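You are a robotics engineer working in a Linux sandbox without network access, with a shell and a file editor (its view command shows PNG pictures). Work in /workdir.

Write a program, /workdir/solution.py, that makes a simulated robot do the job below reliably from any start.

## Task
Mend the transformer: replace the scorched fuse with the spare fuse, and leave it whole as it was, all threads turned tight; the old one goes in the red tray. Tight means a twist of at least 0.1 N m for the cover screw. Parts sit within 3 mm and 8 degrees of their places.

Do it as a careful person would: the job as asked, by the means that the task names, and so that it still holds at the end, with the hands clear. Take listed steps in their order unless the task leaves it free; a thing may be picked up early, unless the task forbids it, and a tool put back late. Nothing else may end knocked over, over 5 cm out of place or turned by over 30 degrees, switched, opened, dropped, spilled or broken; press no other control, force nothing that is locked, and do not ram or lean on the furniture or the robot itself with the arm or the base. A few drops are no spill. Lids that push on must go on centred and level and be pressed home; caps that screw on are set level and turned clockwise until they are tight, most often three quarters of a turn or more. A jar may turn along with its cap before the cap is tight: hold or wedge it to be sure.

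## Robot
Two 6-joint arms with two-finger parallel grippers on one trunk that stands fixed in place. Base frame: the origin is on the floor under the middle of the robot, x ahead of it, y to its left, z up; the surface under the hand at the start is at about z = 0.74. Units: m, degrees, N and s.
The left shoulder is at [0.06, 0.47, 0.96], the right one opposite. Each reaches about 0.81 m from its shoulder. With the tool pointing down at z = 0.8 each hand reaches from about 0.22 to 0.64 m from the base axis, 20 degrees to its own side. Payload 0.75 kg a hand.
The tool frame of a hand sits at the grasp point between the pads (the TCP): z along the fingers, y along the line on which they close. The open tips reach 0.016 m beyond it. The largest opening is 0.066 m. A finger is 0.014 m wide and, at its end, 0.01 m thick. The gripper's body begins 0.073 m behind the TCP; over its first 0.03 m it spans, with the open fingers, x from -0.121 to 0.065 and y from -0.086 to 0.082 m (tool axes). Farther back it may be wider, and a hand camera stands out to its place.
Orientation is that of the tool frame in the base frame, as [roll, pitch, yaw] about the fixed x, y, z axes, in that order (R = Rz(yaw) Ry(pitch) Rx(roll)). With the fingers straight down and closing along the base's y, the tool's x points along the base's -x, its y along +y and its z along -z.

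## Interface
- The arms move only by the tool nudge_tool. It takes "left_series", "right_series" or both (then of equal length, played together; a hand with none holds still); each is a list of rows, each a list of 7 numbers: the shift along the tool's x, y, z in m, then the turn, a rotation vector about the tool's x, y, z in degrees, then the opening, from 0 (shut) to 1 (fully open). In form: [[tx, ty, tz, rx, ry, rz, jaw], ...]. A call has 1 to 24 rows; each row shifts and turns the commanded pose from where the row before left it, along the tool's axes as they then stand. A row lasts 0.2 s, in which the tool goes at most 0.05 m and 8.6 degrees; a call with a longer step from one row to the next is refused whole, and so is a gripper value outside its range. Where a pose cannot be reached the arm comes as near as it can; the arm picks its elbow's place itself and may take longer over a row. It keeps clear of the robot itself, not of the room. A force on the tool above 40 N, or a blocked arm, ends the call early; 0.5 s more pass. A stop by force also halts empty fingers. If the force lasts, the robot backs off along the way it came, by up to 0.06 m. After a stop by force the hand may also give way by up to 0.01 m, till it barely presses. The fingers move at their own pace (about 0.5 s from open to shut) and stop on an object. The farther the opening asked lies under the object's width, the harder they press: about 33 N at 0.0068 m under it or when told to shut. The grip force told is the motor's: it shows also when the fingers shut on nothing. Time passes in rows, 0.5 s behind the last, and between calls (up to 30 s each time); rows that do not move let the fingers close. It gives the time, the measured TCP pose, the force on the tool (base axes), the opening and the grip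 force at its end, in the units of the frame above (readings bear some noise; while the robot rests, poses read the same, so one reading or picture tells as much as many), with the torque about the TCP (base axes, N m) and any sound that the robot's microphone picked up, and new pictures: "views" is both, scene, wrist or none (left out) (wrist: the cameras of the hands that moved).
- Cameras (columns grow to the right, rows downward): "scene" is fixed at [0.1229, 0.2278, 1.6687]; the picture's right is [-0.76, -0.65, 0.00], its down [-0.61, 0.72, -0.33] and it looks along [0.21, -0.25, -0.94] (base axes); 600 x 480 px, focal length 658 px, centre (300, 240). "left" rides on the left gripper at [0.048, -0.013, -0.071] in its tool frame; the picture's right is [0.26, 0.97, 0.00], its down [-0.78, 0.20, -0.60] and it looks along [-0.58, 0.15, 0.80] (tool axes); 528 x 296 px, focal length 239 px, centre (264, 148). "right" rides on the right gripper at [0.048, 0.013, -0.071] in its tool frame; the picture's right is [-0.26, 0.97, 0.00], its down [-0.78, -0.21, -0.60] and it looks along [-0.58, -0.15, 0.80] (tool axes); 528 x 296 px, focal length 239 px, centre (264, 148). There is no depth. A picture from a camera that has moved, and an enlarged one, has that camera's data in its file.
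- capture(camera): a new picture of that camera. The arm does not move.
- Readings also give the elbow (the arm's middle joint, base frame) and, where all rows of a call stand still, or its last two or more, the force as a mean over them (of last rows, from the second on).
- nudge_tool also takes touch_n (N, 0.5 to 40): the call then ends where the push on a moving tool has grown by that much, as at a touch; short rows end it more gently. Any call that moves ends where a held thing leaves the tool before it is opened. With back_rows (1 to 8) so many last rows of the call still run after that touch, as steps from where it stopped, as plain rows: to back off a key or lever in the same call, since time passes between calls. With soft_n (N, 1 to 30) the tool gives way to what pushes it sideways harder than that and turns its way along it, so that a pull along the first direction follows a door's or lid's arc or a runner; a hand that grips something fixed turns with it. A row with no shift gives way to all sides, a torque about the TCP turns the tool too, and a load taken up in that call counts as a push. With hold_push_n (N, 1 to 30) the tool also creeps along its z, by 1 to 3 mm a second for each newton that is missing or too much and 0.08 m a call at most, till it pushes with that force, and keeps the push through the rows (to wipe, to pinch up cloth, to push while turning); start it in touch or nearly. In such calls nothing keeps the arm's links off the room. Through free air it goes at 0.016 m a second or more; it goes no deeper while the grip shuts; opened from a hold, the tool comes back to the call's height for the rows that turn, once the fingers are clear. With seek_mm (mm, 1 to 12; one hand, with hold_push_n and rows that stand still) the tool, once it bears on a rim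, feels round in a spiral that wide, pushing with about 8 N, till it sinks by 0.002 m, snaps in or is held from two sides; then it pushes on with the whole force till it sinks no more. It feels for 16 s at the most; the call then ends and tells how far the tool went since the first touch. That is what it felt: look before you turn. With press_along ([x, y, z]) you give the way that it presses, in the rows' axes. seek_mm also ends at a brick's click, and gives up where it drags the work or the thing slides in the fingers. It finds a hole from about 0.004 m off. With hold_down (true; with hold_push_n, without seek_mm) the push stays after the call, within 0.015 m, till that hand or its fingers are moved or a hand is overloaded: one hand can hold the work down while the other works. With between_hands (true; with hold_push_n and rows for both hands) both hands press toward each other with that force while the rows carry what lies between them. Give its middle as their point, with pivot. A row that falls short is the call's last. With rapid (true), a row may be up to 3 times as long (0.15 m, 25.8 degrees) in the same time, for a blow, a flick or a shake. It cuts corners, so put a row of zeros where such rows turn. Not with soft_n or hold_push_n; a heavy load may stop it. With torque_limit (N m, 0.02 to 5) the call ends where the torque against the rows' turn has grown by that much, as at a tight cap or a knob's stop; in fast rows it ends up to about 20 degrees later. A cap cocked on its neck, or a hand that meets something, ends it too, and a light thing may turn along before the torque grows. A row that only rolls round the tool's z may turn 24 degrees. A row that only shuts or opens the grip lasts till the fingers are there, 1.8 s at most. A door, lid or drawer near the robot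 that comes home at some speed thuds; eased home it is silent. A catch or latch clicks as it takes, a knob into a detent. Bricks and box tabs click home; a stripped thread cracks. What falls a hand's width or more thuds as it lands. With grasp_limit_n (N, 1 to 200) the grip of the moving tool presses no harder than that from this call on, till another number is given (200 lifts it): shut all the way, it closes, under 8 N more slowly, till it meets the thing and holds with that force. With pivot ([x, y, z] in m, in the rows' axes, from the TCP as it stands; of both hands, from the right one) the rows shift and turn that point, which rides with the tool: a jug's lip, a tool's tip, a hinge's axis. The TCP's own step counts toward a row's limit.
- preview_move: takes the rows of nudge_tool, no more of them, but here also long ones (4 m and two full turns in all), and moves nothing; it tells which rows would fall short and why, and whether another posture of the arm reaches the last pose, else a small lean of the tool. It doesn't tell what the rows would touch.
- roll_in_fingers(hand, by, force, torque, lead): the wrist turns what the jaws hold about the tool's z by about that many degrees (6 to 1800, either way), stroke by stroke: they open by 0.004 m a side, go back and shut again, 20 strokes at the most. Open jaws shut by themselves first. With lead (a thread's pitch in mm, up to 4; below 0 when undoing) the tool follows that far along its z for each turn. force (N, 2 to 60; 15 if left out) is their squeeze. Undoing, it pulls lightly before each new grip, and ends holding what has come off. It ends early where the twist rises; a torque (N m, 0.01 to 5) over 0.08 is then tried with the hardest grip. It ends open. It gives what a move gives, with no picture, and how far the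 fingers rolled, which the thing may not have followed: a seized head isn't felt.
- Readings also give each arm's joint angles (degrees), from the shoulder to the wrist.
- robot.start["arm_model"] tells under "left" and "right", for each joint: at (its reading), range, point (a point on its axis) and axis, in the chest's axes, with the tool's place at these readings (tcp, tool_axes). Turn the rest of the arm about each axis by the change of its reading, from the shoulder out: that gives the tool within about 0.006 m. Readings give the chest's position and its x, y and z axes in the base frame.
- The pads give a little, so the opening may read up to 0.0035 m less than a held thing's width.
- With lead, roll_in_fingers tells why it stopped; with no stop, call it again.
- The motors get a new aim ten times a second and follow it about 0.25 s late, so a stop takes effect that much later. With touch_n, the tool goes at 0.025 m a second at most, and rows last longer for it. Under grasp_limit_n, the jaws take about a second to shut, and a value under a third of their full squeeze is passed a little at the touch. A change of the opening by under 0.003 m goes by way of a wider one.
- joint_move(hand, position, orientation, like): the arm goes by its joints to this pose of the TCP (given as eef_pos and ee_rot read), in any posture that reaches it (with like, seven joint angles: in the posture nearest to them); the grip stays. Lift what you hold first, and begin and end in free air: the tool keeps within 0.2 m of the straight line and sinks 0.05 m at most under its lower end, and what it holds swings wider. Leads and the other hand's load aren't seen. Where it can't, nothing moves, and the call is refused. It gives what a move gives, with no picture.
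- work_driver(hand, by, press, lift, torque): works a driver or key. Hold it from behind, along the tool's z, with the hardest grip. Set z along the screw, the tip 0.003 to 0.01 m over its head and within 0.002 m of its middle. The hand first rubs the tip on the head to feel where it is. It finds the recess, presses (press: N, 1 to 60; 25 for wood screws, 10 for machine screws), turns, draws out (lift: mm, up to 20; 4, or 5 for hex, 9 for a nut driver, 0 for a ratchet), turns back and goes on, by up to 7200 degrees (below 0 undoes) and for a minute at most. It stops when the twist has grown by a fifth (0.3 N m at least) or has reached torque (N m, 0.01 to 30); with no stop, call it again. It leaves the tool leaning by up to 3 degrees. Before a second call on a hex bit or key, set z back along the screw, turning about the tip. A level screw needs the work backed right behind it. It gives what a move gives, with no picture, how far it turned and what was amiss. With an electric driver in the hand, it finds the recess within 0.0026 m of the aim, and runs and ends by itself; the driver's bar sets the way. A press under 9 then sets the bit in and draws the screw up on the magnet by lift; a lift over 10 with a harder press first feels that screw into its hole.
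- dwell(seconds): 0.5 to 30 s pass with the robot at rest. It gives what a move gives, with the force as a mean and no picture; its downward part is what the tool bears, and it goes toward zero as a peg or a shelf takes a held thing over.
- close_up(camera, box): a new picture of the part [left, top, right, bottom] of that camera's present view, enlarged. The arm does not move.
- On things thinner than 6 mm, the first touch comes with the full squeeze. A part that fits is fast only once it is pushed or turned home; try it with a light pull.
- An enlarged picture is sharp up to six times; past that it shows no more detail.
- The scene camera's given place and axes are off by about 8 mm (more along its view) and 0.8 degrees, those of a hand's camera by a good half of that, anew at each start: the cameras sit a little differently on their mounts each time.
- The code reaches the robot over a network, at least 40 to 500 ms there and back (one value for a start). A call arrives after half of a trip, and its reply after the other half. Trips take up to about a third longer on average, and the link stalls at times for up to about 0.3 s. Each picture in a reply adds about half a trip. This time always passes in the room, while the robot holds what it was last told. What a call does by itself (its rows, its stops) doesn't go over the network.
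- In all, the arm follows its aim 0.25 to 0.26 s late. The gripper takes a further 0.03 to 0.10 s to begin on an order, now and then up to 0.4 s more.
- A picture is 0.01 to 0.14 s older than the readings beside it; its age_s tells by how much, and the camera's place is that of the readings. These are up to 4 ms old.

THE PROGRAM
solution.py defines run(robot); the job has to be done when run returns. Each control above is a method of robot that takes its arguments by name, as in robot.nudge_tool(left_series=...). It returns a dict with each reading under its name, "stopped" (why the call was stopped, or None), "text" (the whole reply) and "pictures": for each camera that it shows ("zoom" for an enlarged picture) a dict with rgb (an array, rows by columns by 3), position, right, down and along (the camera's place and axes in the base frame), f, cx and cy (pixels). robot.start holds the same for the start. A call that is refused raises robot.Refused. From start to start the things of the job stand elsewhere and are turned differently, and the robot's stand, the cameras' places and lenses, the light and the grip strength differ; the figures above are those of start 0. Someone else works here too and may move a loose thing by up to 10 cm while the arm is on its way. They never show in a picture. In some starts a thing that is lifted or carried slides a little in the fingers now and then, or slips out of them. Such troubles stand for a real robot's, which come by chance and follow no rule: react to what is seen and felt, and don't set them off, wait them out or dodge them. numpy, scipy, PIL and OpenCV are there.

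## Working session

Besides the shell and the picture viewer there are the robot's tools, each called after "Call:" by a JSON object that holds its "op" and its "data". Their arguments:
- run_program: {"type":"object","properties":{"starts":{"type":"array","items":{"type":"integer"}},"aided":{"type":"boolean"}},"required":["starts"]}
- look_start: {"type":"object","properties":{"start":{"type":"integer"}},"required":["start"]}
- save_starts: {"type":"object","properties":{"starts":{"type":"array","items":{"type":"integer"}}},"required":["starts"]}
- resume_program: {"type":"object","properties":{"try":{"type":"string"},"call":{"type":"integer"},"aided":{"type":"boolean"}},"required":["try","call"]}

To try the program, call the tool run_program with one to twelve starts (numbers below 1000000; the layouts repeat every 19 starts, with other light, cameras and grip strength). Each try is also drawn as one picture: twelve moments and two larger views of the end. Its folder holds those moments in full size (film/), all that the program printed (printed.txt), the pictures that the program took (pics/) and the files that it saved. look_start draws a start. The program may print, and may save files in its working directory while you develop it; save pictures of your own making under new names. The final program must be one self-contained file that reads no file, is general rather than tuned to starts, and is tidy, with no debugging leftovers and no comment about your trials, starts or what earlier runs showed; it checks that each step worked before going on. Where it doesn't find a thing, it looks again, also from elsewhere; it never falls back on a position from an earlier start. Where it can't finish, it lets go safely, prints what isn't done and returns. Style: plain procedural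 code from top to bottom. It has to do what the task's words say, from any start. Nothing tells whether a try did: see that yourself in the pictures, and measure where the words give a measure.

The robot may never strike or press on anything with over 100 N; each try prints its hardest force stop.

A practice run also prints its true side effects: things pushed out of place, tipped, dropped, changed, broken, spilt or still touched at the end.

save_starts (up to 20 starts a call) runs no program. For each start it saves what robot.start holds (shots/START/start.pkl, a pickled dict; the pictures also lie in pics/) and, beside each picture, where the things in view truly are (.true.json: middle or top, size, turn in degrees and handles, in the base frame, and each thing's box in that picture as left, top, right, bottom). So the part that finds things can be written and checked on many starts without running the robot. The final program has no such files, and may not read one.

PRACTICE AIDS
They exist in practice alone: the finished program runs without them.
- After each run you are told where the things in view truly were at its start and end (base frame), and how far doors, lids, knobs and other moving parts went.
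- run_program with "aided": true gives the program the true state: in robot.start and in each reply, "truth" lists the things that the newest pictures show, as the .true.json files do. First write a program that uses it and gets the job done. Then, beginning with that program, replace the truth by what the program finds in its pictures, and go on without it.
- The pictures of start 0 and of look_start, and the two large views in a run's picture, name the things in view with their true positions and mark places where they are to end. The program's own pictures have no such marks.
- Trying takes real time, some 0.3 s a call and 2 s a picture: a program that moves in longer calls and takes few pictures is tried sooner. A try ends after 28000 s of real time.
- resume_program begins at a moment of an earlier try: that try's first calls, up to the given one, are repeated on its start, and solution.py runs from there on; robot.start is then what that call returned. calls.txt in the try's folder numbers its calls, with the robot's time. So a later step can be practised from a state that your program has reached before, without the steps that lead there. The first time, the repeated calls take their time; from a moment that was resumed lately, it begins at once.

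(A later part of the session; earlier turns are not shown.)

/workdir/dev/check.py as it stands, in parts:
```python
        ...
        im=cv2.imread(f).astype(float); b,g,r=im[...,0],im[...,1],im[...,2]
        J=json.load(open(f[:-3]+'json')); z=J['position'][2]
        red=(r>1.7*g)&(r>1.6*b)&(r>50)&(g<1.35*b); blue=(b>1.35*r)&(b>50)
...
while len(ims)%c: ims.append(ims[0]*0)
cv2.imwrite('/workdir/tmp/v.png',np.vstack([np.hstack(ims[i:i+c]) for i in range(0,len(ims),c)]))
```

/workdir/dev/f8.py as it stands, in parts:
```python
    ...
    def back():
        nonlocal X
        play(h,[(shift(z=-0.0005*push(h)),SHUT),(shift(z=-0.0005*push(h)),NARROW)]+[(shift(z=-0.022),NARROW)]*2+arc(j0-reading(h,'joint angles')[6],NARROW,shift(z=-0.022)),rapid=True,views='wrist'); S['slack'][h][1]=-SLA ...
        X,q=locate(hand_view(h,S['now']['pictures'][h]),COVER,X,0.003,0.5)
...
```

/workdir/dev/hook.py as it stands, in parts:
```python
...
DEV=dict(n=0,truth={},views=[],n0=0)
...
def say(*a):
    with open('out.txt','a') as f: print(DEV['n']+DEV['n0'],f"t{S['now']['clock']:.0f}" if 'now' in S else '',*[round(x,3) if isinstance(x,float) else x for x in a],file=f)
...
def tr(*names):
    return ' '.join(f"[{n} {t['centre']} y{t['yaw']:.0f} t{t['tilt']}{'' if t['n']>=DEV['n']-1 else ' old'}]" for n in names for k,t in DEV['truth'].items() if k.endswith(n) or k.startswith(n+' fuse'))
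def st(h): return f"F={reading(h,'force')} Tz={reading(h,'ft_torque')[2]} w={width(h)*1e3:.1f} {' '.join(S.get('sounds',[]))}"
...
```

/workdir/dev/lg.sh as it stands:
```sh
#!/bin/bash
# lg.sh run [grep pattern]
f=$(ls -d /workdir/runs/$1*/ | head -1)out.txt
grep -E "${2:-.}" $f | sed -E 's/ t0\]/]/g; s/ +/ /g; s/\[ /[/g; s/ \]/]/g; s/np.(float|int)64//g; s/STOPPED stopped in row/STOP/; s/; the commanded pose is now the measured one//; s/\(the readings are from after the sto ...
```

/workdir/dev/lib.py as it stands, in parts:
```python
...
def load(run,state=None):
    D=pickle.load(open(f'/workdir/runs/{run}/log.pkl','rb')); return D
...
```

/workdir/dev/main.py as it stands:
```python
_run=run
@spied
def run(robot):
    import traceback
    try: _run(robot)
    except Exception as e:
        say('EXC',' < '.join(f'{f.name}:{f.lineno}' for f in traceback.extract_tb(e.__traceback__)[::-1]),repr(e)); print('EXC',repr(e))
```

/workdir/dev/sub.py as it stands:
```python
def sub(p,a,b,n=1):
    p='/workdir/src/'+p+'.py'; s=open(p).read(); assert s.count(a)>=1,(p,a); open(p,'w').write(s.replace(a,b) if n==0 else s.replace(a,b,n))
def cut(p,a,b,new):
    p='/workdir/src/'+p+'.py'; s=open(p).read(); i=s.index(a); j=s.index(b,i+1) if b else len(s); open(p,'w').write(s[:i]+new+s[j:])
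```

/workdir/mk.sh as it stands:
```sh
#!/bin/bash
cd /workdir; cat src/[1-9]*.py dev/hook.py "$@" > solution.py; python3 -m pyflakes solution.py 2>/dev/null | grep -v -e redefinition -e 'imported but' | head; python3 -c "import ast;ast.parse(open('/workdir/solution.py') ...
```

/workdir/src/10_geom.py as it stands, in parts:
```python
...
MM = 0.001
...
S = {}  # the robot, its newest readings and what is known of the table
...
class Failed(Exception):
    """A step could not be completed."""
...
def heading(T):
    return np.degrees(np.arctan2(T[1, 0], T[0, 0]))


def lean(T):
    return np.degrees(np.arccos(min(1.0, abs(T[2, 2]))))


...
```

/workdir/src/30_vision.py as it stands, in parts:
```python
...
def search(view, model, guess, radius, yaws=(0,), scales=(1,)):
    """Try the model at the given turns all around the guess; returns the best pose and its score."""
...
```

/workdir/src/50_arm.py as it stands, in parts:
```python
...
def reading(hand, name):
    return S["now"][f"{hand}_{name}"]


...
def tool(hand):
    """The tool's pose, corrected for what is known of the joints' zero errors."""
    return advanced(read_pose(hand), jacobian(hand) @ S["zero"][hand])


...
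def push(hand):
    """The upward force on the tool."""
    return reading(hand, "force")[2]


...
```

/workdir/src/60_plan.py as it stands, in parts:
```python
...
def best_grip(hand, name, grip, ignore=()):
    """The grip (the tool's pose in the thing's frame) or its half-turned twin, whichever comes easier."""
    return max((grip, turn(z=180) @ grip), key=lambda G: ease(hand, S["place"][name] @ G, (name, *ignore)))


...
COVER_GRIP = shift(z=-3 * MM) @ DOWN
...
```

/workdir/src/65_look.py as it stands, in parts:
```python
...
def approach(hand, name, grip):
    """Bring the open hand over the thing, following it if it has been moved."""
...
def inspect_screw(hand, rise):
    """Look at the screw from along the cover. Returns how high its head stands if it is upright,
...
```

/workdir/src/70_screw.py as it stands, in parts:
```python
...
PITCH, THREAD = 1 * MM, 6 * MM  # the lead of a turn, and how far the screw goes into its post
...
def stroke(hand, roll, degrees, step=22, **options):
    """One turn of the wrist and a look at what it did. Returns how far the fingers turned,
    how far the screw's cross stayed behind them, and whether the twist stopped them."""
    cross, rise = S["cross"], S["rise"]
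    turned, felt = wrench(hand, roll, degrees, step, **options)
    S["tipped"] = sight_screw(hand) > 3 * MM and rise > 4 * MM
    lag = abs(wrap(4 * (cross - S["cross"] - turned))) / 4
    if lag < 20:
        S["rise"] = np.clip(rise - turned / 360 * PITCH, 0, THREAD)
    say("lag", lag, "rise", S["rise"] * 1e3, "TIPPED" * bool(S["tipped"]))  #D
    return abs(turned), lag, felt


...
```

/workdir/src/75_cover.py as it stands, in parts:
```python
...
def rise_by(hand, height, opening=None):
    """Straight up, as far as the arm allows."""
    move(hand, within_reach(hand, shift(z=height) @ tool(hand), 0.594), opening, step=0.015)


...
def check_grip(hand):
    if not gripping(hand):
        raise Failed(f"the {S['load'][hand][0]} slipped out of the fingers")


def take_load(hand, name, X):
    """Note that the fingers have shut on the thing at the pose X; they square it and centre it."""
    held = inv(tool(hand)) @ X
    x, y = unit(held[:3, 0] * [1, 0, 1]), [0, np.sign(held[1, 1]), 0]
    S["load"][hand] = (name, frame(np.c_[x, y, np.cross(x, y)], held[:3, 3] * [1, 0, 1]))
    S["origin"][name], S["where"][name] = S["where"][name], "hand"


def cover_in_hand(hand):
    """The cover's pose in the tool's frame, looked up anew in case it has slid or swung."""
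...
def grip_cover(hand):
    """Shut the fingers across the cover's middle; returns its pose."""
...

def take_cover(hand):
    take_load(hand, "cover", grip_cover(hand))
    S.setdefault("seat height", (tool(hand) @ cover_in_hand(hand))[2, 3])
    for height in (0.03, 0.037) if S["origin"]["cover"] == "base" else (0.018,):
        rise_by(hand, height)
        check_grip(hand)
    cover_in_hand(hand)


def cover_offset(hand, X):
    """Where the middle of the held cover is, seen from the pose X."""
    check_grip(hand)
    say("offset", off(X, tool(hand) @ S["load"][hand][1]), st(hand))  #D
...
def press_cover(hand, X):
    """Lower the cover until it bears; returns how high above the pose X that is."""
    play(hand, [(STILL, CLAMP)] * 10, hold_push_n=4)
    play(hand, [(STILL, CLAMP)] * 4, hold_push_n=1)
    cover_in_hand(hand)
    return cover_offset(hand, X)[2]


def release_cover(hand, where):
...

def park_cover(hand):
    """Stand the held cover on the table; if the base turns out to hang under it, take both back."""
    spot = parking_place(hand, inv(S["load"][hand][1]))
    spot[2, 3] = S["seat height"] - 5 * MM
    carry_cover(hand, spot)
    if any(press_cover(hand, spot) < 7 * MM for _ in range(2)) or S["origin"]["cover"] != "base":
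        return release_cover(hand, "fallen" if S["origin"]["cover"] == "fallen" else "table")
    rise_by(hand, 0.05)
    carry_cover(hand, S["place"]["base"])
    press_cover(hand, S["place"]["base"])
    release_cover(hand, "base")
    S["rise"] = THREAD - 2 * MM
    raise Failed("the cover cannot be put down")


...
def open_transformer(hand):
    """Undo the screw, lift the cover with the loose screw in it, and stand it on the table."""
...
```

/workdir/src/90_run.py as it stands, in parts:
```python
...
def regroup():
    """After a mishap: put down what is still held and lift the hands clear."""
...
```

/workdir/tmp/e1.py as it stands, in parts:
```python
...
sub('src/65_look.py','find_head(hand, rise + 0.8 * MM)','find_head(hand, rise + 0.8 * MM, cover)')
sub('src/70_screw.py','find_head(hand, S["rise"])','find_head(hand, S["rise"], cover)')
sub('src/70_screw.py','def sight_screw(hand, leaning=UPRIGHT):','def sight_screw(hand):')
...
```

```bash
cd /workdir; python3 - <<'EOF'
import cv2, numpy as np, json
d='runs/084_start280/'
ims=[]
for n in ('130_right','131_zoom','139_right','144_right','146_right','148_right','151_right','153_right','157_right'):
    im=cv2.resize(cv2.imread(d+'pics/'+n+'.png'),(440,247)); cv2.putText(im,n,(4,14),0,.5,(0,255,255)); ims.append(im)
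    j=json.load(open(d+'pics/'+n+'.json')); print(n, {k:(np.round(v,3).tolist()) for k,v in j.items() if k in('position','along')})
for n in ('09_228s','10_277s','11_326s'):
    im=cv2.imread(d+'film/'+n+'.png'); h,w=im.shape[:2]; im=im[int(h*.3):,int(w*.3):]; ims.append(cv2.resize(im,(440,247)))
cv2.imwrite('tmp/v.png',np.vstack([np.hstack(ims[i:i+3]) for i in range(0,12,3)]))
EOF
cat runs/084_start280/printed.txt | cut -c1-150 | head -5; cat dev/check.py | head -30
```

```text
130_right {'position': [0.409, -0.029, 0.894], 'along': [0.037, -0.633, -0.774]}
131_zoom {'position': [0.409, -0.029, 0.894], 'along': [0.037, -0.632, -0.774]}
139_right {'position': [0.415, -0.032, 0.902], 'along': [0.045, -0.62, -0.784]}
144_right {'position': [0.371, -0.155, 0.97], 'along': [0.373, 0.452, -0.81]}
146_right {'position': [0.415, -0.12, 0.916], 'along': [0.242, 0.527, -0.814]}
148_right {'position': [0.415, -0.119, 0.896], 'along': [0.229, 0.524, -0.82]}
151_right {'position': [0.415, -0.12, 0.866], 'along': [0.23, 0.518, -0.824]}
153_right {'position': [0.415, -0.12, 0.866], 'along': [0.229, 0.518, -0.824]}
157_right {'position': [0.412, -0.124, 0.891], 'along': [0.179, 0.464, -0.868]}
open_transformer: the cover is not where it was
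open_transformer: the right arm was stopped on its way: stopped in row 4 (right hand): the force on the tool passed its limit at 40 N (the readings ar
open_transformer: the right arm was stopped on its way: stopped in row 5 (right hand): the force on the tool passed its limit at 40 N (the readings ar
open_transformer: the right arm was stopped on its way: stopped in row 3 (right hand): the force on the tool passed its limit at 40 N (the readings ar
open_transformer: the right arm was stopped on its way: stopped in row 4 (right hand): the force on the tool passed its limit at 40 N (the readings ar
import sys,glob,cv2,json,numpy as np
ims=[]
for a in sys.argv[1:]:
    run,kind=a.split(':'); d=glob.glob(f'/workdir/runs/*_start{run}/')[-1] if run.isdigit() else f'/workdir/runs/{run}/'
    best=None
    for f in sorted(glob.glob(d+'pics/*.png'),key=lambda f:int(f.split('/')[-1].split('_')[0])):
        if 'scene' in f or 'zoom' in f: continue
        im=cv2.imread(f).astype(float); b,g,r=im[...,0],im[...,1],im[...,2]
        J=json.load(open(f[:-3]+'json')); z=J['position'][2]
        red=(r>1.7*g)&(r>1.6*b)&(r>50)&(g<1.35*b); blue=(b>1.35*r)&(b>50)
        if kind=='t':
            c=red[40:230,150:380].mean()
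            if c>0.08 and (best is None or c>0.6*best[1]): best=(f,max(c,best[1] if best else 0))
        elif blue[:,130:400].mean()<0.03 and z<0.93: best=(f,0)
    im=cv2.imread(best[0])[:,100:428]; cv2.putText(im,run+' '+best[0].split('/')[-1][:-4],(4,14),0,0.45,(0,255,255),1); ims.append(im)
c=min(4,len(ims))
while len(ims)%c: ims.append(ims[0]*0)
cv2.imwrite('/workdir/tmp/v.png',np.vstack([np.hstack(ims[i:i+c]) for i in range(0,len(ims),c)]))
```

View /workdir/tmp/v.png

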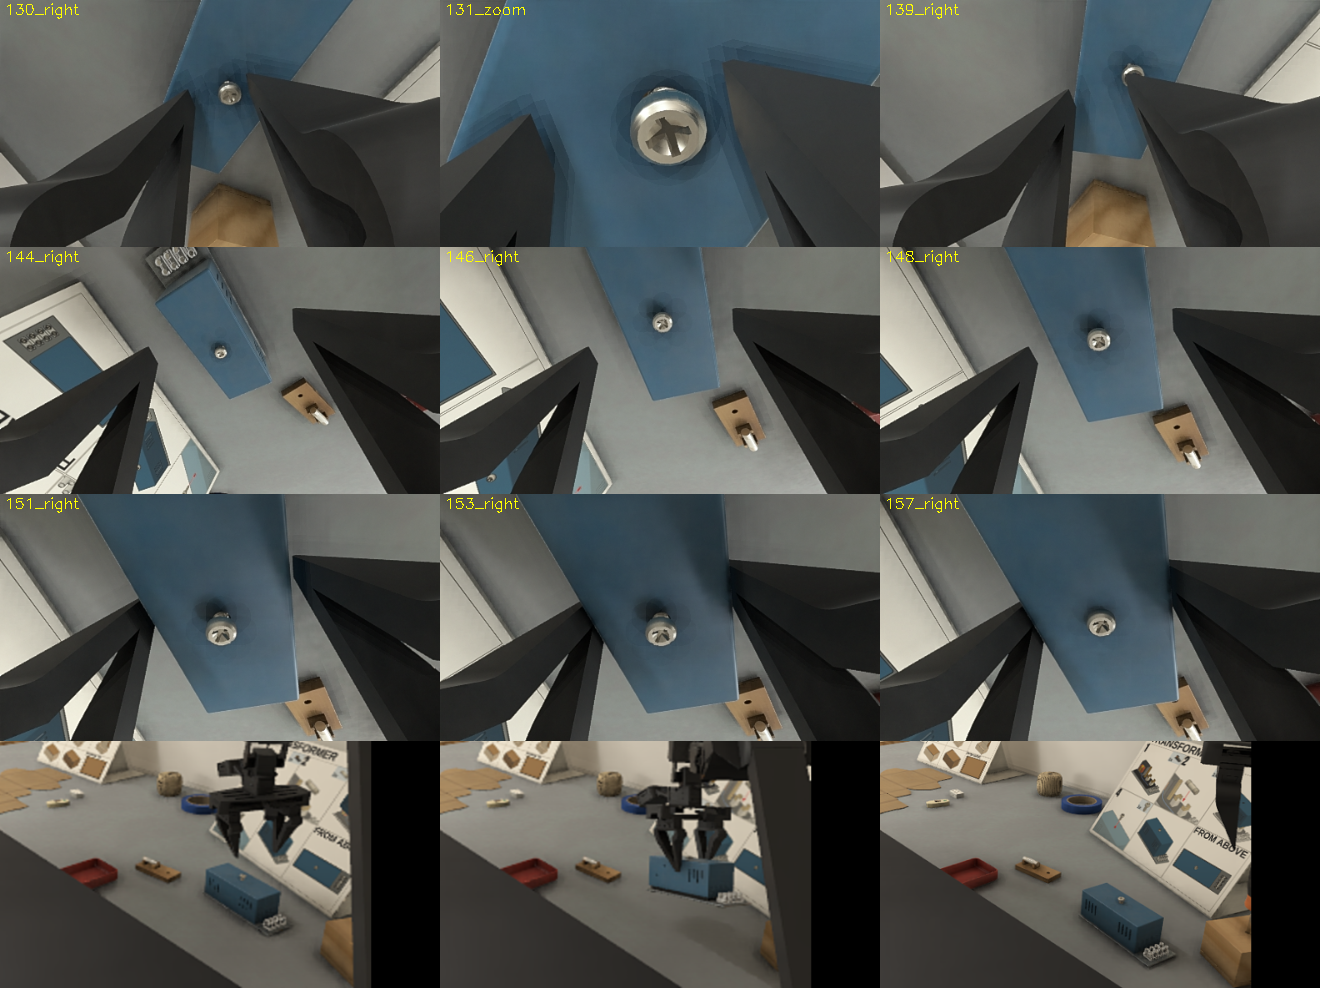

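```bash
cd /workdir; cat > dev/g20.py <<'EOF'
STEPS=STEPS[:2]
_play=play
def play(hand,path,**o):
    r=_play(hand,path,**o)
    if r: say('STOPAT',tool(hand)[:3,3],heading(tool(hand)),reading(hand,'joint angles'),st(hand),S['now']['text'][:400].replace('\n','|'),tr('cover','base'))
    return r
def attempt(step):
    for count in range(4):
        try:
            if count: regroup()
            step(S.get("hand")); return True
        except (Failed, S["robot"].Refused) as trouble:
            say("TROUBLE", step.__name__, trouble, tr("cover","base","screw"))
    return False
EOF
./mk.sh dev/g20.py dev/main.py; python3 dev/check.py 271:b
```

```text
(no output)
```

View /workdir/tmp/v.png

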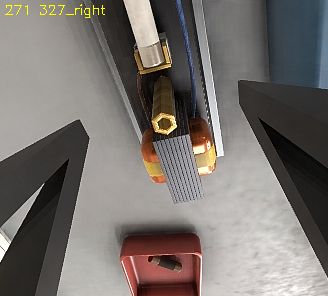

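Call:
{"op": "run_program", "data": {"starts": [280], "aided": true}}

```text
start 280: the program ran to its end; ended at 277 s after 150 calls; force stops 0; side effects: none; picture: runs/085_start280/film.png
truly, at the start (base frame, m): transformer base middle [0.408, -0.093, 0.768], turned -114.0 degrees; blue transformer cover middle [0.414, -0.08, 0.772], turned -114.0 degrees; spare fuse middle [0.403, 0.129, 0.764], turned -84.0 degrees; cover screw middle [0.414, -0.08, 0.796], turned -114.0 degrees; red tray top [0.274, 0.178, 0.744], turned -1.0 degrees; red tray middle [0.274, 0.178, 0.752], turned -1.0 degrees; wooden fuse rest middle [0.406, 0.112, 0.751], turned -84.0 degrees; orange screwdriver middle [0.43, -0.301, 0.85], turned -122.0 degrees; wooden tool stand middle [0.433, -0.296, 0.773], turned -116.0 degrees; transformer leaflet middle [0.674, -0.036, 0.873], turned -109.0 degrees
truly, at the end (base frame, m): transformer base middle [0.406, -0.093, 0.768], turned -115.0 degrees; blue transformer cover middle [0.298, -0.084, 0.767], turned -115.0 degrees; spare fuse middle [0.403, 0.129, 0.764], turned -84.0 degrees; cover screw middle [0.298, -0.084, 0.791], turned -7.0 degrees; scorched fuse middle [0.397, -0.114, 0.772], turned -115.0 degrees; red tray top [0.274, 0.178, 0.744], turned -1.0 degrees; orange screwdriver middle [0.43, -0.301, 0.85], turned -122.0 degrees; wooden tool stand middle [0.433, -0.296, 0.773], turned -116.0 degrees; red tray middle [0.274, 0.178, 0.752], turned -1.0 degrees; wooden fuse rest middle [0.406, 0.112, 0.751], turned -84.0 degrees; cream cord switch middle [0.47, 0.6, 0.748], turned -20.0 degrees
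```

```bash
cd /workdir; dev/lg.sh 085 'stroke|land|skim|parking|cover in hand|offset' 150 | awk 'NR%2==0' | tail -22; cat > solution.py <<'EOF'
def run(robot):
    print(robot.start["text"][:1500])
    r = robot.dwell(seconds=1)
    print(r["text"][:900])
    robot.capture(camera="scene")
    robot.capture(camera="right")
    robot.capture(camera="left")
EOF
```

```text
32 t58 land [.9 2.4 -2.8] F=[-3.7, -4.8, 2.6] Tz=0.0 w=25.9 
35 t65 stroke True -239.809 F=[.2, .3, 10.3] Tz=-.04 w=9.8 [screw [.414, -.08, .797] y120] [base [.408, -.093, .768] y-114]
43 t79 stroke True -239.699 F=[-10.2, -10.4, 7.7] Tz=-.05 w=9.5 [screw [.414, -.08, .797] y-1] [base [.409, -.093, .768] y-114]
49 t89 land [1.1 -.8 1.1] F=[-3.6, -4.9, 4.1] Tz=0.02 w=26.6 
56 t103 land [-1. -1.3 .8] F=[-8.4, -10.6, 4.8] Tz=-.02 w=26.5 
63 t117 land [-.9 -.5 -.5] F=[-2.5, -2.2, 2.6] Tz=-.02 w=26.7 
66 t123 stroke True -239.7 F=[-6.7, -6.5, 7.1] Tz=-.03 w=9.4 [screw [.414, -.08, .799] y-2] [base [.408, -.093, .768] y-114]
73 t137 stroke True -239.906 F=[-2.1, -1.4, 12.0] Tz=-.01 w=9.7 [screw [.413, -.08, .8] y-122] [base [.408, -.093, .768] y-114]
80 t151 stroke True -239.7 F=[-6.6, -5.4, 6.7] Tz=0.03 w=9.8 [screw [.413, -.08, .801] y117] [base [.407, -.093, .768] y-114]
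87 t165 stroke True -239.798 F=[-2.1, -1.8, 11.2] Tz=0.02 w=9.7 [screw [.413, -.081, .801] y-3] [base [.407, -.094, .768] y-115]
93 t176 land [.7 1.1 1.3] F=[6.9, 7.5, -1.8] Tz=0.0 w=26.7 
96 t182 stroke True -239.397 F=[-5.5, -5.1, 9.9] Tz=-.05 w=10.0 [screw [.412, -.081, .802] y-123] [base [.406, -.094, .768] y-115]
103 t194 land [-.8 .4 1.8] F=[.5, .9, -1.5] Tz=0.03 w=27.0 
110 t207 land [1. -.1 1.3] F=[-5.5, -5.9, 1.6] Tz=0.01 w=26.7 
129 t236 cover in hand .991 [.1 -.3 -.1 .8 -.4 -.1] F=[-5.9, -7.3, 4.1] Tz=0.02 w=53.9 [cover [.413, -.081, .773] y-115]
132 t240 parking .039 5013
134 t256 cover in hand .991 [. -. . . . -.] F=[3.3, 4.1, -2.2] Tz=-.06 w=53.9 [cover [.299, -.082, .799] y-115 t1]
139 t261 cover in hand .991 [.1 . -. -.1 . .] F=[-.5, -1.7, 2.6] Tz=0.01 w=53.9 [cover [.298, -.084, .799] y-115]
144 t268 cover in hand 1.0 [. -.1 -. .2 .1 .] F=[1.5, 1.9, 1.2] Tz=0.02 w=53.9 [cover [.298, -.084, .768] y-115]
```

Call:
{"op": "resume_program", "data": {"try": "084_start280", "call": 130, "aided": true}}

```text
start 280: the program ran to its end; ended at 254 s after 4 calls; force stops 1, the hardest at 48 N; side effects: none; picture: runs/086_start280/film.png
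truly, at the start (base frame, m): transformer base middle [0.408, -0.093, 0.768], turned -114.0 degrees; blue transformer cover middle [0.414, -0.08, 0.772], turned -114.0 degrees; spare fuse middle [0.403, 0.129, 0.764], turned -84.0 degrees; cover screw middle [0.414, -0.08, 0.796], turned -114.0 degrees; red tray top [0.274, 0.178, 0.744], turned -1.0 degrees; red tray middle [0.274, 0.178, 0.752], turned -1.0 degrees; wooden fuse rest middle [0.406, 0.112, 0.751], turned -84.0 degrees; orange screwdriver middle [0.43, -0.301, 0.85], turned -122.0 degrees; wooden tool stand middle [0.433, -0.296, 0.773], turned -116.0 degrees; transformer leaflet middle [0.674, -0.036, 0.873], turned -109.0 degrees
truly, at the end (base frame, m): transformer base middle [0.409, -0.092, 0.768], turned -114.0 degrees; blue transformer cover middle [0.415, -0.08, 0.772], turned -114.0 degrees; spare fuse middle [0.403, 0.129, 0.764], turned -84.0 degrees; cover screw middle [0.415, -0.079, 0.802], turned -30.0 degrees; red tray top [0.274, 0.178, 0.744], turned -1.0 degrees; orange screwdriver middle [0.43, -0.301, 0.85], turned -122.0 degrees; wooden tool stand middle [0.433, -0.296, 0.773], turned -116.0 degrees; transformer leaflet middle [0.674, -0.036, 0.873], turned -109.0 degrees; wooden fuse rest middle [0.406, 0.112, 0.751], turned -84.0 degrees; red tray middle [0.274, 0.178, 0.752], turned -1.0 degrees; cream cord switch middle [0.47, 0.6, 0.748], turned -20.0 degrees
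clock: 251.1
left_eef_pos: [0.2454, 0.363, 1.0587]
left_ee_rot: [-179.1, 1.4, 150.3]
left_force: [0.1, -0.6, 0.2]
left_ft_torque: [0.03, 0.05, -0.02]
left_gripper_width: 0.0661
left_grasp_force: 0.0
left_joint angles: [29.1, -28.5, 0.0, 117.3, 0.9, 89.8, -0.6]
left_elbow: [-0.0188, 0.515, 1.2517]
right_eef_pos: [0.4469, -0.1559, 0.8879]
right_ee_rot: [-178.3, 1.0, 15.8]
right_force: [7.7, 5.4, 1.5]
right_ft_torque: [-0.23, 0.22, 0.01]
right_gripper_width: 0.0436
right_grasp_force: 0.0
right_joint angles: [38.3, 33.1, 0.0, 74.6, 2.0, 72.5, -158.1]
right_elbow: [0.2263, -0.3391, 1.177]
right joints allow a turn about the tool's z of: [330.0, -10.0]
chest position: [0.0001, 0.0, 0.9601]
chest axes: [[1.0, 0.0, 0.0], [0.0, 1.0, 0.0], [0.0, 0.0, 1.0]]
stops so far: 1, the hardest at 48 N
clock: 252.8
left_eef_pos: [0.2454, 0.363, 1.0587]
left_ee_rot: [-179.1, 1.4, 150.3]
left_force: [0.5, -0.1, 0.4]
left_mean force: [-0.28, 0.11, -0.06]
left_ft_torque: [0.02, -0.01, 0.01]
left_gripper_width: 0.0661
left_grasp_force: 0.1
left_joint angles: [29.1, -28.5, 0.0, 117.3, 0.9, 89.8, -0.6]
left_elbow: [-0.0188, 0.515, 1.2517]
right_eef_pos: [0.4467, -0.1559, 0.8876]
right_ee_rot: [-178.3, 1.0, 15.8]
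right_force: [6.6, 5.9, 1.3]
right_mean force: [6.65, 5.41, 1.23]
right_ft_torque: [-0.23, 0.17, -0.02]
right_gripper_width: 0.0436
right_grasp_force: 0.1
right_joint angles: [38.3, 33.1, 0.0, 74.7, 2.1, 72.5, -158.1]
right_elbow: [0.2263, -0.3391, 1.177]
chest position: [0.0001, 0.0, 0.9601]
chest axes: [[1.0, 0.0, 0.0], [0.0, 1.0, 0.0], [0.0, 0.0, 1.0]]
stops so far: 1, the hardest at 48 N
```

```bash
cd /workdir; cat > tmp/e.py <<'EOF'
import sys; sys.path.insert(0,'dev')
from sub import *
sub('70_screw','''    if lag < 20:
        S["rise"] = np.clip(rise - turned / 360 * PITCH, 0, THREAD)
''','''    if lag < 20:  # counting turns alone never shows that the screw is out
        S["rise"] = np.clip(rise - turned / 360 * PITCH, 0, THREAD - 0.1 * MM)
''')
EOF
python3 tmp/e.py; grep -n 'THREAD' src/*.py | cut -c1-150
cat > dev/g21.py <<'EOF'
_play=play
def play(hand,path,**o):
    r=_play(hand,path,**o)
    if DEV.get('v'): say('PLAY',bool(r),tool(hand)[:3,3]*1e3,lean(tool(hand)),st(hand),tr('cover','base'))
    return r
def lift(hand):
    approach(hand, "cover", best_grip(hand, "cover", COVER_GRIP, ["base"]))
    inspect_screw(hand,0.0); S['rise']=THREAD; DEV['v']=1
    open_transformer(hand)
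STEPS=STEPS[:1]+[(lift,'lift')]
def attempt(step):
    try:
        step(S.get("hand")); return True
    except (Failed, S["robot"].Refused) as trouble:
        say("TROUBLE", step.__name__, trouble, tr("cover","base","screw"))
    return False
EOF
./mk.sh dev/g21.py dev/main.py
```

```text
src/70_screw.py:3:PITCH, THREAD = 1 * MM, 6 * MM  # the lead of a turn, and how far the screw goes into its post
src/70_screw.py:99:        S["rise"] = np.clip(rise - turned / 360 * PITCH, 0, THREAD - 0.1 * MM)
src/70_screw.py:126:        S["rise"] = np.clip(height, 0, THREAD - 1 * MM)
src/70_screw.py:130:    left = max(THREAD - S["rise"], 2 * MM) / PITCH * 360 + 400
src/70_screw.py:135:            height, offset = inspect_screw(hand, THREAD)
src/70_screw.py:136:            if norm(offset) > 3 * MM if S["tipped"] else height > THREAD - 1.5 * MM:
src/70_screw.py:137:                S["rise"] = THREAD
src/70_screw.py:140:    S["rise"] = min(S["rise"], THREAD - 1 * MM)
src/70_screw.py:148:        S["rise"] = THREAD
src/70_screw.py:170:    S["rise"] = np.clip(inspect_screw(hand, 0.0)[0], 0, THREAD)
src/75_cover.py:130:    S["rise"] = THREAD - 2 * MM
src/75_cover.py:189:        if S["rise"] < THREAD:
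src/75_cover.py:229:        leaning = screw_in_hand(hand, THREAD - cover_offset(hand, X)[2])
src/75_cover.py:232:            leaning = screw_in_hand(hand, THREAD)
src/75_cover.py:257:    S["rise"] = THREAD
```

Call:
{"op": "run_program", "data": {"starts": [280,275], "aided": true}}

```text
start 280: the program ran to its end; ended at 95 s after 42 calls; force stops 4, the hardest at 40 N; side effects: none; picture: runs/087_start280/film.png
truly, at the start (base frame, m): transformer base middle [0.408, -0.093, 0.768], turned -114.0 degrees; blue transformer cover middle [0.414, -0.08, 0.772], turned -114.0 degrees; spare fuse middle [0.403, 0.129, 0.764], turned -84.0 degrees; cover screw middle [0.414, -0.08, 0.796], turned -114.0 degrees; red tray top [0.274, 0.178, 0.744], turned -1.0 degrees; red tray middle [0.274, 0.178, 0.752], turned -1.0 degrees; wooden fuse rest middle [0.406, 0.112, 0.751], turned -84.0 degrees; orange screwdriver middle [0.43, -0.301, 0.85], turned -122.0 degrees; wooden tool stand middle [0.433, -0.296, 0.773], turned -116.0 degrees; transformer leaflet middle [0.674, -0.036, 0.873], turned -109.0 degrees
truly, at the end (base frame, m): transformer base middle [0.36, -0.139, 0.768], turned -115.0 degrees; blue transformer cover middle [0.366, -0.126, 0.772], turned -115.0 degrees; spare fuse middle [0.403, 0.129, 0.764], turned -84.0 degrees; cover screw middle [0.366, -0.126, 0.796], turned -115.0 degrees; red tray top [0.274, 0.178, 0.744], turned -1.0 degrees; orange screwdriver middle [0.43, -0.301, 0.85], turned -122.0 degrees; wooden tool stand middle [0.433, -0.296, 0.773], turned -116.0 degrees; red tray middle [0.274, 0.178, 0.752], turned -1.0 degrees; wooden fuse rest middle [0.406, 0.112, 0.751], turned -84.0 degrees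; cream cord switch middle [0.47, 0.6, 0.748], turned -20.0 degrees
Not done: lift
regroup: the right arm was stopped on its way: stopped in row 5 (right hand): the force on the tool passed its limit at 40 N (the readings are from after the stop); the commanded pose is now the measured one

start 275: the program ran to its end; ended at 98 s after 50 calls; force stops 0; side effects: none; picture: runs/087_start275/film.png
truly, at the start (base frame, m): transformer base middle [0.314, -0.186, 0.768], turned -79.0 degrees; blue transformer cover middle [0.312, -0.173, 0.772], turned -79.0 degrees; spare fuse middle [0.265, 0.098, 0.764], turned -105.0 degrees; cover screw middle [0.312, -0.173, 0.796], turned -79.0 degrees; red tray top [0.404, 0.005, 0.744], turned -35.0 degrees; red tray middle [0.404, 0.005, 0.752], turned -35.0 degrees; wooden fuse rest middle [0.261, 0.08, 0.751], turned -105.0 degrees; orange screwdriver middle [0.291, -0.383, 0.85], turned -68.0 degrees; wooden tool stand middle [0.289, -0.378, 0.773], turned -62.0 degrees; transformer leaflet middle [0.659, -0.129, 0.873], turned -82.0 degrees
truly, at the end (base frame, m): transformer base middle [0.419, -0.263, 0.768], turned -109.0 degrees; blue transformer cover middle [0.423, -0.25, 0.772], turned -109.0 degrees; spare fuse middle [0.265, 0.098, 0.764], turned -105.0 degrees; cover screw middle [0.423, -0.25, 0.796], turned -109.0 degrees; red tray top [0.404, 0.005, 0.744], turned -35.0 degrees; orange screwdriver middle [0.291, -0.383, 0.85], turned -68.0 degrees; wooden tool stand middle [0.289, -0.378, 0.773], turned -62.0 degrees; wooden fuse rest middle [0.261, 0.08, 0.751], turned -105.0 degrees
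```

```bash
cd /workdir; for s in 280 275; do echo == $s; dev/lg.sh 087_start$s 'PLAY|TROUBLE|cover in hand|skim' 190 | tail -22; done
```

```text
== 280
21 t45 PLAY False [398.97 -112.93 892.05] .586 F=[.2, -.9, -5.6] Tz=0.02 w=65.8 [cover [.414, -.08, .772] y-114] [base [.408, -.093, .768] y-114]
23 t48 PLAY False [414.89 -75.18 847.02] .276 F=[-8.3, -10.0, .7] Tz=0.0 w=65.8 [cover [.414, -.08, .772] y-114] [base [.408, -.093, .768] y-114]
25 t49 PLAY False [417.39 -71.6 822.23] .433 F=[-1.0, -.4, 2.3] Tz=-.02 w=65.8 [cover [.414, -.08, .772] y-114] [base [.408, -.093, .768] y-114]
26 t50 PLAY False [416. -74.49 820.75] .302 F=[8.6, 9.4, -1.9] Tz=0.0 w=65.8 [cover [.414, -.08, .772] y-114] [base [.408, -.093, .768] y-114]
28 t52 PLAY False [417.85 -73.55 797.87] .215 F=[-.8, -.5, 3.0] Tz=-.02 w=65.8 [cover [.414, -.08, .772] y-114] [base [.408, -.093, .768] y-114]
29 t54 PLAY False [416.68 -72.75 794.09] .432 F=[.3, .0, 2.5] Tz=0.02 w=65.8 [cover [.414, -.08, .772] y-114] [base [.408, -.093, .768] y-114]
31 t56 PLAY False [416.79 -73.16 793.2] .39 F=[-6.5, -8.4, .8] Tz=-.01 w=53.8 [cover [.414, -.08, .772] y-114] [base [.408, -.093, .768] y-114]
32 t56 cover in hand .991 [-.1 -.2 .1 -.4 -.3 .1] F=[-6.5, -8.4, .8] Tz=-.01 w=53.8 [cover [.414, -.08, .772] y-114]
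33 t58 PLAY False [410.79 -79.1 797.09] 3.184 F=[9.0, 9.9, -20.5] Tz=0.06 w=53.8 [cover [.407, -.087, .777] y-114 t3] [base [.401, -.1, .774] y-114 t3]
34 t59 PLAY True [406.81 -83.46 803.13] 5.482 F=[.3, 1.2, -3.3] Tz=0.0 w=53.8 [cover [.403, -.092, .783] y-114 t5] [base [.397, -.105, .78] y-114 t5]
35 t59 cover in hand .991 [-.1 . . . -.5 -.] F=[.3, 1.2, -3.3] Tz=0.0 w=53.8 [cover [.403, -.092, .783] y-114 t5]
35 t59 skim [.3 -.08 .81] [70 65 65 65 65 65 0 0 0 0]
36 t71 PLAY True [395.12 -94.85 818.38] 11.896 F=[-4.6, -4.8, -6.2] Tz=-.04 w=53.8 [cover [.389, -.105, .799] y-114 t11] [base [.383, -.118, .798] y-114 t11]
36 t71 TROUBLE lift the right arm was stopped on its way: stopped in row 4 (right hand): the force on the tool passed its limit at 40 N  [cover [.389, -.105, .799] y-114 t11] [base [.383, -.
37 t73 PLAY True [388.25 -102.31 825.72] 15.392 F=[2.0, 1.9, -3.9] Tz=0.03 w=53.8 [cover [.382, -.114, .807] y-114 t15] [base [.375, -.127, .806] y-114 t15]
37 t73 skim [.3 -.08 .81] [80 75 75 75 70 65 0 0 0 0]
38 t85 PLAY True [378.13 -111.95 836.44] 20.314 F=[-4.1, -3.2, -6.0] Tz=-.07 w=53.8 [cover [.37, -.124, .819] y-114 t20] [base [.364, -.138, .819] y-114 t20]
39 t88 PLAY True [379.14 -111.82 804.31] 19.527 F=[-2.4, -2.6, -1.6] Tz=-.02 w=53.8 [cover [.372, -.122, .785] y-115 t12] [base [.365, -.135, .784] y-115 t12]
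40 t90 PLAY False [378.74 -112.22 803.31] 19.464 F=[7.4, 8.3, -.9] Tz=-.01 w=65.9 [cover [.366, -.126, .772] y-115] [base [.36, -.139, .768] y-115]
41 t92 PLAY False [379.18 -110.97 868.37] 19.899 F=[1.6, 1.4, -7.0] Tz=-.01 w=65.9 [cover [.366, -.126, .772] y-115] [base [.36, -.139, .768] y-115]
42 t95 PLAY False [251.73 -361.97 1053.74] 2.371 F=[5.9, 3.3, 2.0] Tz=-.03 w=65.9 [cover [.366, -.126, .772] y-115] [base [.36, -.139, .768] y-115]
== 275
27 t56 PLAY False [319.99 -178.16 823.72] .271 F=[8.2, 8.0, -3.6] Tz=0.01 w=65.9 [cover [.312, -.173, .772] y-79] [base [.314, -.186, .768] y-79]
29 t58 PLAY False [322.8 -176.55 800.] .181 F=[1.5, 1.4, 3.8] Tz=0.02 w=65.9 [cover [.312, -.173, .772] y-79] [base [.314, -.186, .768] y-79]
30 t60 PLAY False [320.11 -177.82 796.4] .974 F=[-1.6, -1.5, 3.3] Tz=0.01 w=65.9 [cover [.312, -.173, .772] y-79] [base [.314, -.186, .768] y-79]
32 t62 PLAY False [320.6 -178.12 796.29] .931 F=[1.9, 2.8, 5.3] Tz=0.09 w=53.5 [cover [.311, -.173, .773] y-79] [base [.314, -.186, .769] y-79]
33 t62 cover in hand .992 [-.1 -.3 -. -.8 -. -.2] F=[1.9, 2.8, 5.3] Tz=0.09 w=53.5 [cover [.311, -.173, .773] y-79]
34 t65 PLAY False [317.49 -181.97 819.38] 2.043 F=[.2, .7, -16.5] Tz=-.12 w=53.6 [cover [.308, -.177, .796] y-79 t1] [base [.311, -.191, .792] y-79 t1]
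35 t66 PLAY False [318.14 -182.43 855.65] 2.029 F=[2.3, 1.5, -17.3] Tz=-.03 w=53.6 [cover [.309, -.177, .832] y-79 t1] [base [.311, -.191, .828] y-79 t1]
36 t66 cover in hand 1.0 [-.1 .1 . -.1 -.1 .1] F=[2.3, 1.5, -17.3] Tz=-.03 w=53.6 [cover [.309, -.177, .832] y-79 t1]
36 t66 skim [.43 -.26 .81] [60 60 60 60 60 60 60 60 60 0 0 0 0]
37 t78 PLAY False [426.84 -261.42 815.58] 1.346 F=[-10.2, -6.3, -6.0] Tz=-.05 w=53.6 [cover [.419, -.254, .792] y-109] [base [.414, -.268, .788] y-109]
38 t78 cover in hand 1.0 [-.1 . -. . . .] F=[-10.2, -6.3, -6.0] Tz=-.05 w=53.6 [cover [.419, -.254, .792] y-109]
39 t80 PLAY False [430.47 -260.3 815.74] 1.059 F=[-9.1, -5.8, -5.6] Tz=-.08 w=53.6 [cover [.422, -.253, .793] y-109 t1] [base [.418, -.267, .789] y-109 t1]
40 t82 PLAY False [431.57 -257.56 811.81] .782 F=[.3, .6, -3.5] Tz=0.03 w=53.6 [cover [.424, -.25, .788] y-109] [base [.419, -.263, .784] y-109]
41 t82 cover in hand 1.0 [-. -. . . . -.] F=[.3, .6, -3.5] Tz=0.03 w=53.6 [cover [.424, -.25, .788] y-109]
42 t85 PLAY False [431.42 -257.15 795.94] .773 F=[.3, -1.5, 5.2] Tz=0.07 w=53.5 [cover [.423, -.25, .773] y-109] [base [.419, -.263, .769] y-109]
43 t87 PLAY False [431.32 -257.15 795.94] .773 F=[2.8, 1.9, -5.0] Tz=0.03 w=53.5 [cover [.423, -.25, .773] y-109] [base [.419, -.263, .769] y-109]
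44 t87 cover in hand .991 [-. -. -. .1 .6 .1] F=[2.8, 1.9, -5.0] Tz=0.03 w=53.5 [cover [.423, -.25, .773] y-109]
45 t89 PLAY False [430.94 -257.66 795.92] .842 F=[1.8, 1.3, -3.3] Tz=-.1 w=66.1 [cover [.423, -.25, .772] y-109] [base [.419, -.263, .768] y-109]
46 t91 PLAY False [434.64 -257.16 850.25] .502 F=[2.0, 1.0, -6.5] Tz=-.06 w=66.1 [cover [.423, -.25, .772] y-109] [base [.419, -.263, .768] y-109]
48 t93 PLAY False [435.14 -257.16 850.96] .578 F=[2.3, .9, -5.5] Tz=-.05 w=66.1 [cover [.423, -.25, .772] y-109] [base [.419, -.263, .768] y-109]
49 t95 PLAY False [434.75 -258.19 892.42] .315 F=[1.2, .9, -6.3] Tz=-.01 w=66.1 [cover [.423, -.25, .772] y-109] [base [.419, -.263, .768] y-109]
50 t98 PLAY False [249.46 -358.9 1053.4] 1.459 F=[6.4, 3.3, 2.7] Tz=-.01 w=66.1 [cover [.423, -.25, .772] y-109] [base [.419, -.263, .768] y-109]
```

```bash
cd /workdir; python3 - <<'EOF'
import glob,re,numpy as np
out=[]
for f in sorted(glob.glob('runs/0[4-8]*/out.txt')):
    if '087' in f: continue
    L=open(f).read().split('\n')
    for i,l in enumerate(L):
        if ' parking ' in l:
            prev=[x for x in L[max(0,i-3):i] if 'cover in hand' in x]
            if prev:
                m=re.search(r'F=\[([^\]]*)\]',prev[-1]); z=re.search(r'cover \[([^\]]*)\]',prev[-1])
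                if m and z: out.append((float(m.group(1).split(',')[2]),float(z.group(1).split(',')[2]),f[5:-8]))
            break
out.sort(); print(len(out)); print(out[:14]); print(np.percentile([o[0] for o in out],[0,5,25,50,75,100])); print(sorted(o[1] for o in out)[:12])
EOF
```

```text
194
[(-8.9, 0.841, '069_start146'), (-8.6, 0.84, '040_start56'), (-8.5, 0.839, '076_start218'), (-8.5, 0.84, '051_start85'), (-8.4, 0.84, '045_start51'), (-8.4, 0.841, '040_start51'), (-8.4, 0.841, '049_start70'), (-8.4, 0.841, '063_start146'), (-8.4, 0.841, '077_start222'), (-8.4, 0.841, '080_start260'), (-8.3, 0.839, '056_start123'), (-8.3, 0.84, '053_start21'), (-8.3, 0.84, '080_start256'), (-8.3, 0.841, '046_start56')]
[-8.9   -8.335 -7.7   -7.3   -6.8   -5.5  ]
[0.825, 0.826, 0.826, 0.832, 0.832, 0.832, 0.833, 0.833, 0.834, 0.834, 0.834, 0.834]
```

```bash
cd /workdir; cat > tmp/e.py <<'EOF'
import sys; sys.path.insert(0,'dev')
from sub import *
sub('75_cover','''def take_cover(hand):
    take_load(hand, "cover", grip_cover(hand))
''','''def take_cover(hand):
    """Lift the cover. If it is too heavy, the screw still holds the base: set it down again."""
    take_load(hand, "cover", grip_cover(hand))
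''')
sub('75_cover','''        rise_by(hand, height)
        check_grip(hand)
    cover_in_hand(hand)
''','''        rise_by(hand, height)
        check_grip(hand)
        say("lifted", st(hand))  #D
        if S["origin"]["cover"] == "base" and (push(hand) < -13 or S["now"]["stopped"]):
            put_back(hand)
            raise Failed("the base comes up with the cover")
    cover_in_hand(hand)
''')
sub('75_cover','''def park_cover(hand):
    """Stand the held cover on the table; if the base turns out to hang under it, take both back."""
''','''def put_back(hand):
    """Lower the cover where it came from, for its screw to be undone further."""
    for _ in range(3):
        if press_cover(hand, S["place"]["base"]) < 4 * MM:
            break
    release_cover(hand, "base")
    S["rise"] = THREAD - 2 * MM


def park_cover(hand):
    """Stand the held cover on the table; if it does not come down there, take it back."""
''')
sub('75_cover','''    press_cover(hand, S["place"]["base"])
    release_cover(hand, "base")
    S["rise"] = THREAD - 2 * MM
    raise Failed("the cover cannot be put down")
''','''    put_back(hand)
    raise Failed("the cover cannot be put down")
''')
EOF
python3 tmp/e.py
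cat > dev/g21.py <<'EOF'
def lift(hand):
    approach(hand, "cover", best_grip(hand, "cover", COVER_GRIP, ["base"]))
    inspect_screw(hand,0.0); S['rise']=THREAD
STEPS=STEPS[:1]+[(lift,'lift')]+STEPS[1:2]
EOF
./mk.sh dev/g21.py dev/main.py
```

```text
(no output)
```

Call:
{"op": "run_program", "data": {"starts": [280,275,271], "aided": true}}

```text
start 280: the program ran to its end; ended at 304 s after 174 calls; force stops 0; side effects: none; picture: runs/088_start280/film.png
truly, at the start (base frame, m): transformer base middle [0.408, -0.093, 0.768], turned -114.0 degrees; blue transformer cover middle [0.414, -0.08, 0.772], turned -114.0 degrees; spare fuse middle [0.403, 0.129, 0.764], turned -84.0 degrees; cover screw middle [0.414, -0.08, 0.796], turned -114.0 degrees; red tray top [0.274, 0.178, 0.744], turned -1.0 degrees; red tray middle [0.274, 0.178, 0.752], turned -1.0 degrees; wooden fuse rest middle [0.406, 0.112, 0.751], turned -84.0 degrees; orange screwdriver middle [0.43, -0.301, 0.85], turned -122.0 degrees; wooden tool stand middle [0.433, -0.296, 0.773], turned -116.0 degrees; transformer leaflet middle [0.674, -0.036, 0.873], turned -109.0 degrees
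truly, at the end (base frame, m): transformer base middle [0.409, -0.091, 0.768], turned -115.0 degrees; blue transformer cover middle [0.299, -0.084, 0.767], turned -115.0 degrees; spare fuse middle [0.403, 0.129, 0.764], turned -84.0 degrees; cover screw middle [0.299, -0.084, 0.791], turned -3.0 degrees; scorched fuse middle [0.399, -0.112, 0.772], turned -115.0 degrees; red tray top [0.274, 0.178, 0.744], turned -1.0 degrees; orange screwdriver middle [0.43, -0.301, 0.85], turned -122.0 degrees; wooden tool stand middle [0.433, -0.296, 0.773], turned -116.0 degrees; red tray middle [0.274, 0.178, 0.752], turned -1.0 degrees; wooden fuse rest middle [0.406, 0.112, 0.751], turned -84.0 degrees; cream cord switch middle [0.47, 0.6, 0.748], turned -20.0 degrees
open_transformer: the base comes up with the cover

start 275: the program ran to its end; ended at 359 s after 185 calls; force stops 0; side effects: none; picture: runs/088_start275/film.png
truly, at the start (base frame, m): transformer base middle [0.314, -0.186, 0.768], turned -79.0 degrees; blue transformer cover middle [0.312, -0.173, 0.772], turned -79.0 degrees; spare fuse middle [0.265, 0.098, 0.764], turned -105.0 degrees; cover screw middle [0.312, -0.173, 0.796], turned -79.0 degrees; red tray top [0.404, 0.005, 0.744], turned -35.0 degrees; red tray middle [0.404, 0.005, 0.752], turned -35.0 degrees; wooden fuse rest middle [0.261, 0.08, 0.751], turned -105.0 degrees; orange screwdriver middle [0.291, -0.383, 0.85], turned -68.0 degrees; wooden tool stand middle [0.289, -0.378, 0.773], turned -62.0 degrees; transformer leaflet middle [0.659, -0.129, 0.873], turned -82.0 degrees
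truly, at the end (base frame, m): transformer base middle [0.318, -0.182, 0.768], turned -77.0 degrees; blue transformer cover middle [0.434, -0.249, 0.767], turned -122.0 degrees; spare fuse middle [0.265, 0.098, 0.764], turned -105.0 degrees; cover screw middle [0.435, -0.249, 0.791], turned -18.0 degrees; scorched fuse middle [0.323, -0.205, 0.772], turned -77.0 degrees; red tray top [0.404, 0.005, 0.744], turned -35.0 degrees; orange screwdriver middle [0.291, -0.383, 0.85], turned -68.0 degrees; wooden tool stand middle [0.289, -0.378, 0.773], turned -62.0 degrees; wooden fuse rest middle [0.261, 0.08, 0.751], turned -105.0 degrees
open_transformer: the base comes up with the cover

start 271: the program ran to its end; ended at 334 s after 198 calls; force stops 0; side effects: none; picture: runs/088_start271/film.png
truly, at the start (base frame, m): transformer base middle [0.529, -0.142, 0.768], turned -79.0 degrees; blue transformer cover middle [0.526, -0.128, 0.772], turned -79.0 degrees; spare fuse middle [0.369, 0.029, 0.764], turned -69.0 degrees; cover screw middle [0.526, -0.128, 0.796], turned -79.0 degrees; red tray top [0.54, 0.08, 0.744], turned -90.0 degrees; orange screwdriver middle [0.43, -0.324, 0.85], turned -134.0 degrees; wooden fuse rest middle [0.376, 0.012, 0.751], turned -69.0 degrees; wooden tool stand middle [0.433, -0.32, 0.773], turned -128.0 degrees; red tray middle [0.54, 0.08, 0.752], turned -90.0 degrees
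truly, at the end (base frame, m): transformer base middle [0.533, -0.14, 0.768], turned -79.0 degrees; blue transformer cover middle [0.439, -0.167, 0.767], turned -78.0 degrees; spare fuse middle [0.369, 0.029, 0.764], turned -69.0 degrees; cover screw middle [0.438, -0.166, 0.791], turned 14.0 degrees; scorched fuse middle [0.537, -0.162, 0.772], turned -79.0 degrees; red tray top [0.54, 0.08, 0.744], turned -90.0 degrees; orange screwdriver middle [0.43, -0.324, 0.85], turned -134.0 degrees; wooden tool stand middle [0.433, -0.32, 0.773], turned -128.0 degrees
open_transformer: the base comes up with the cover
```

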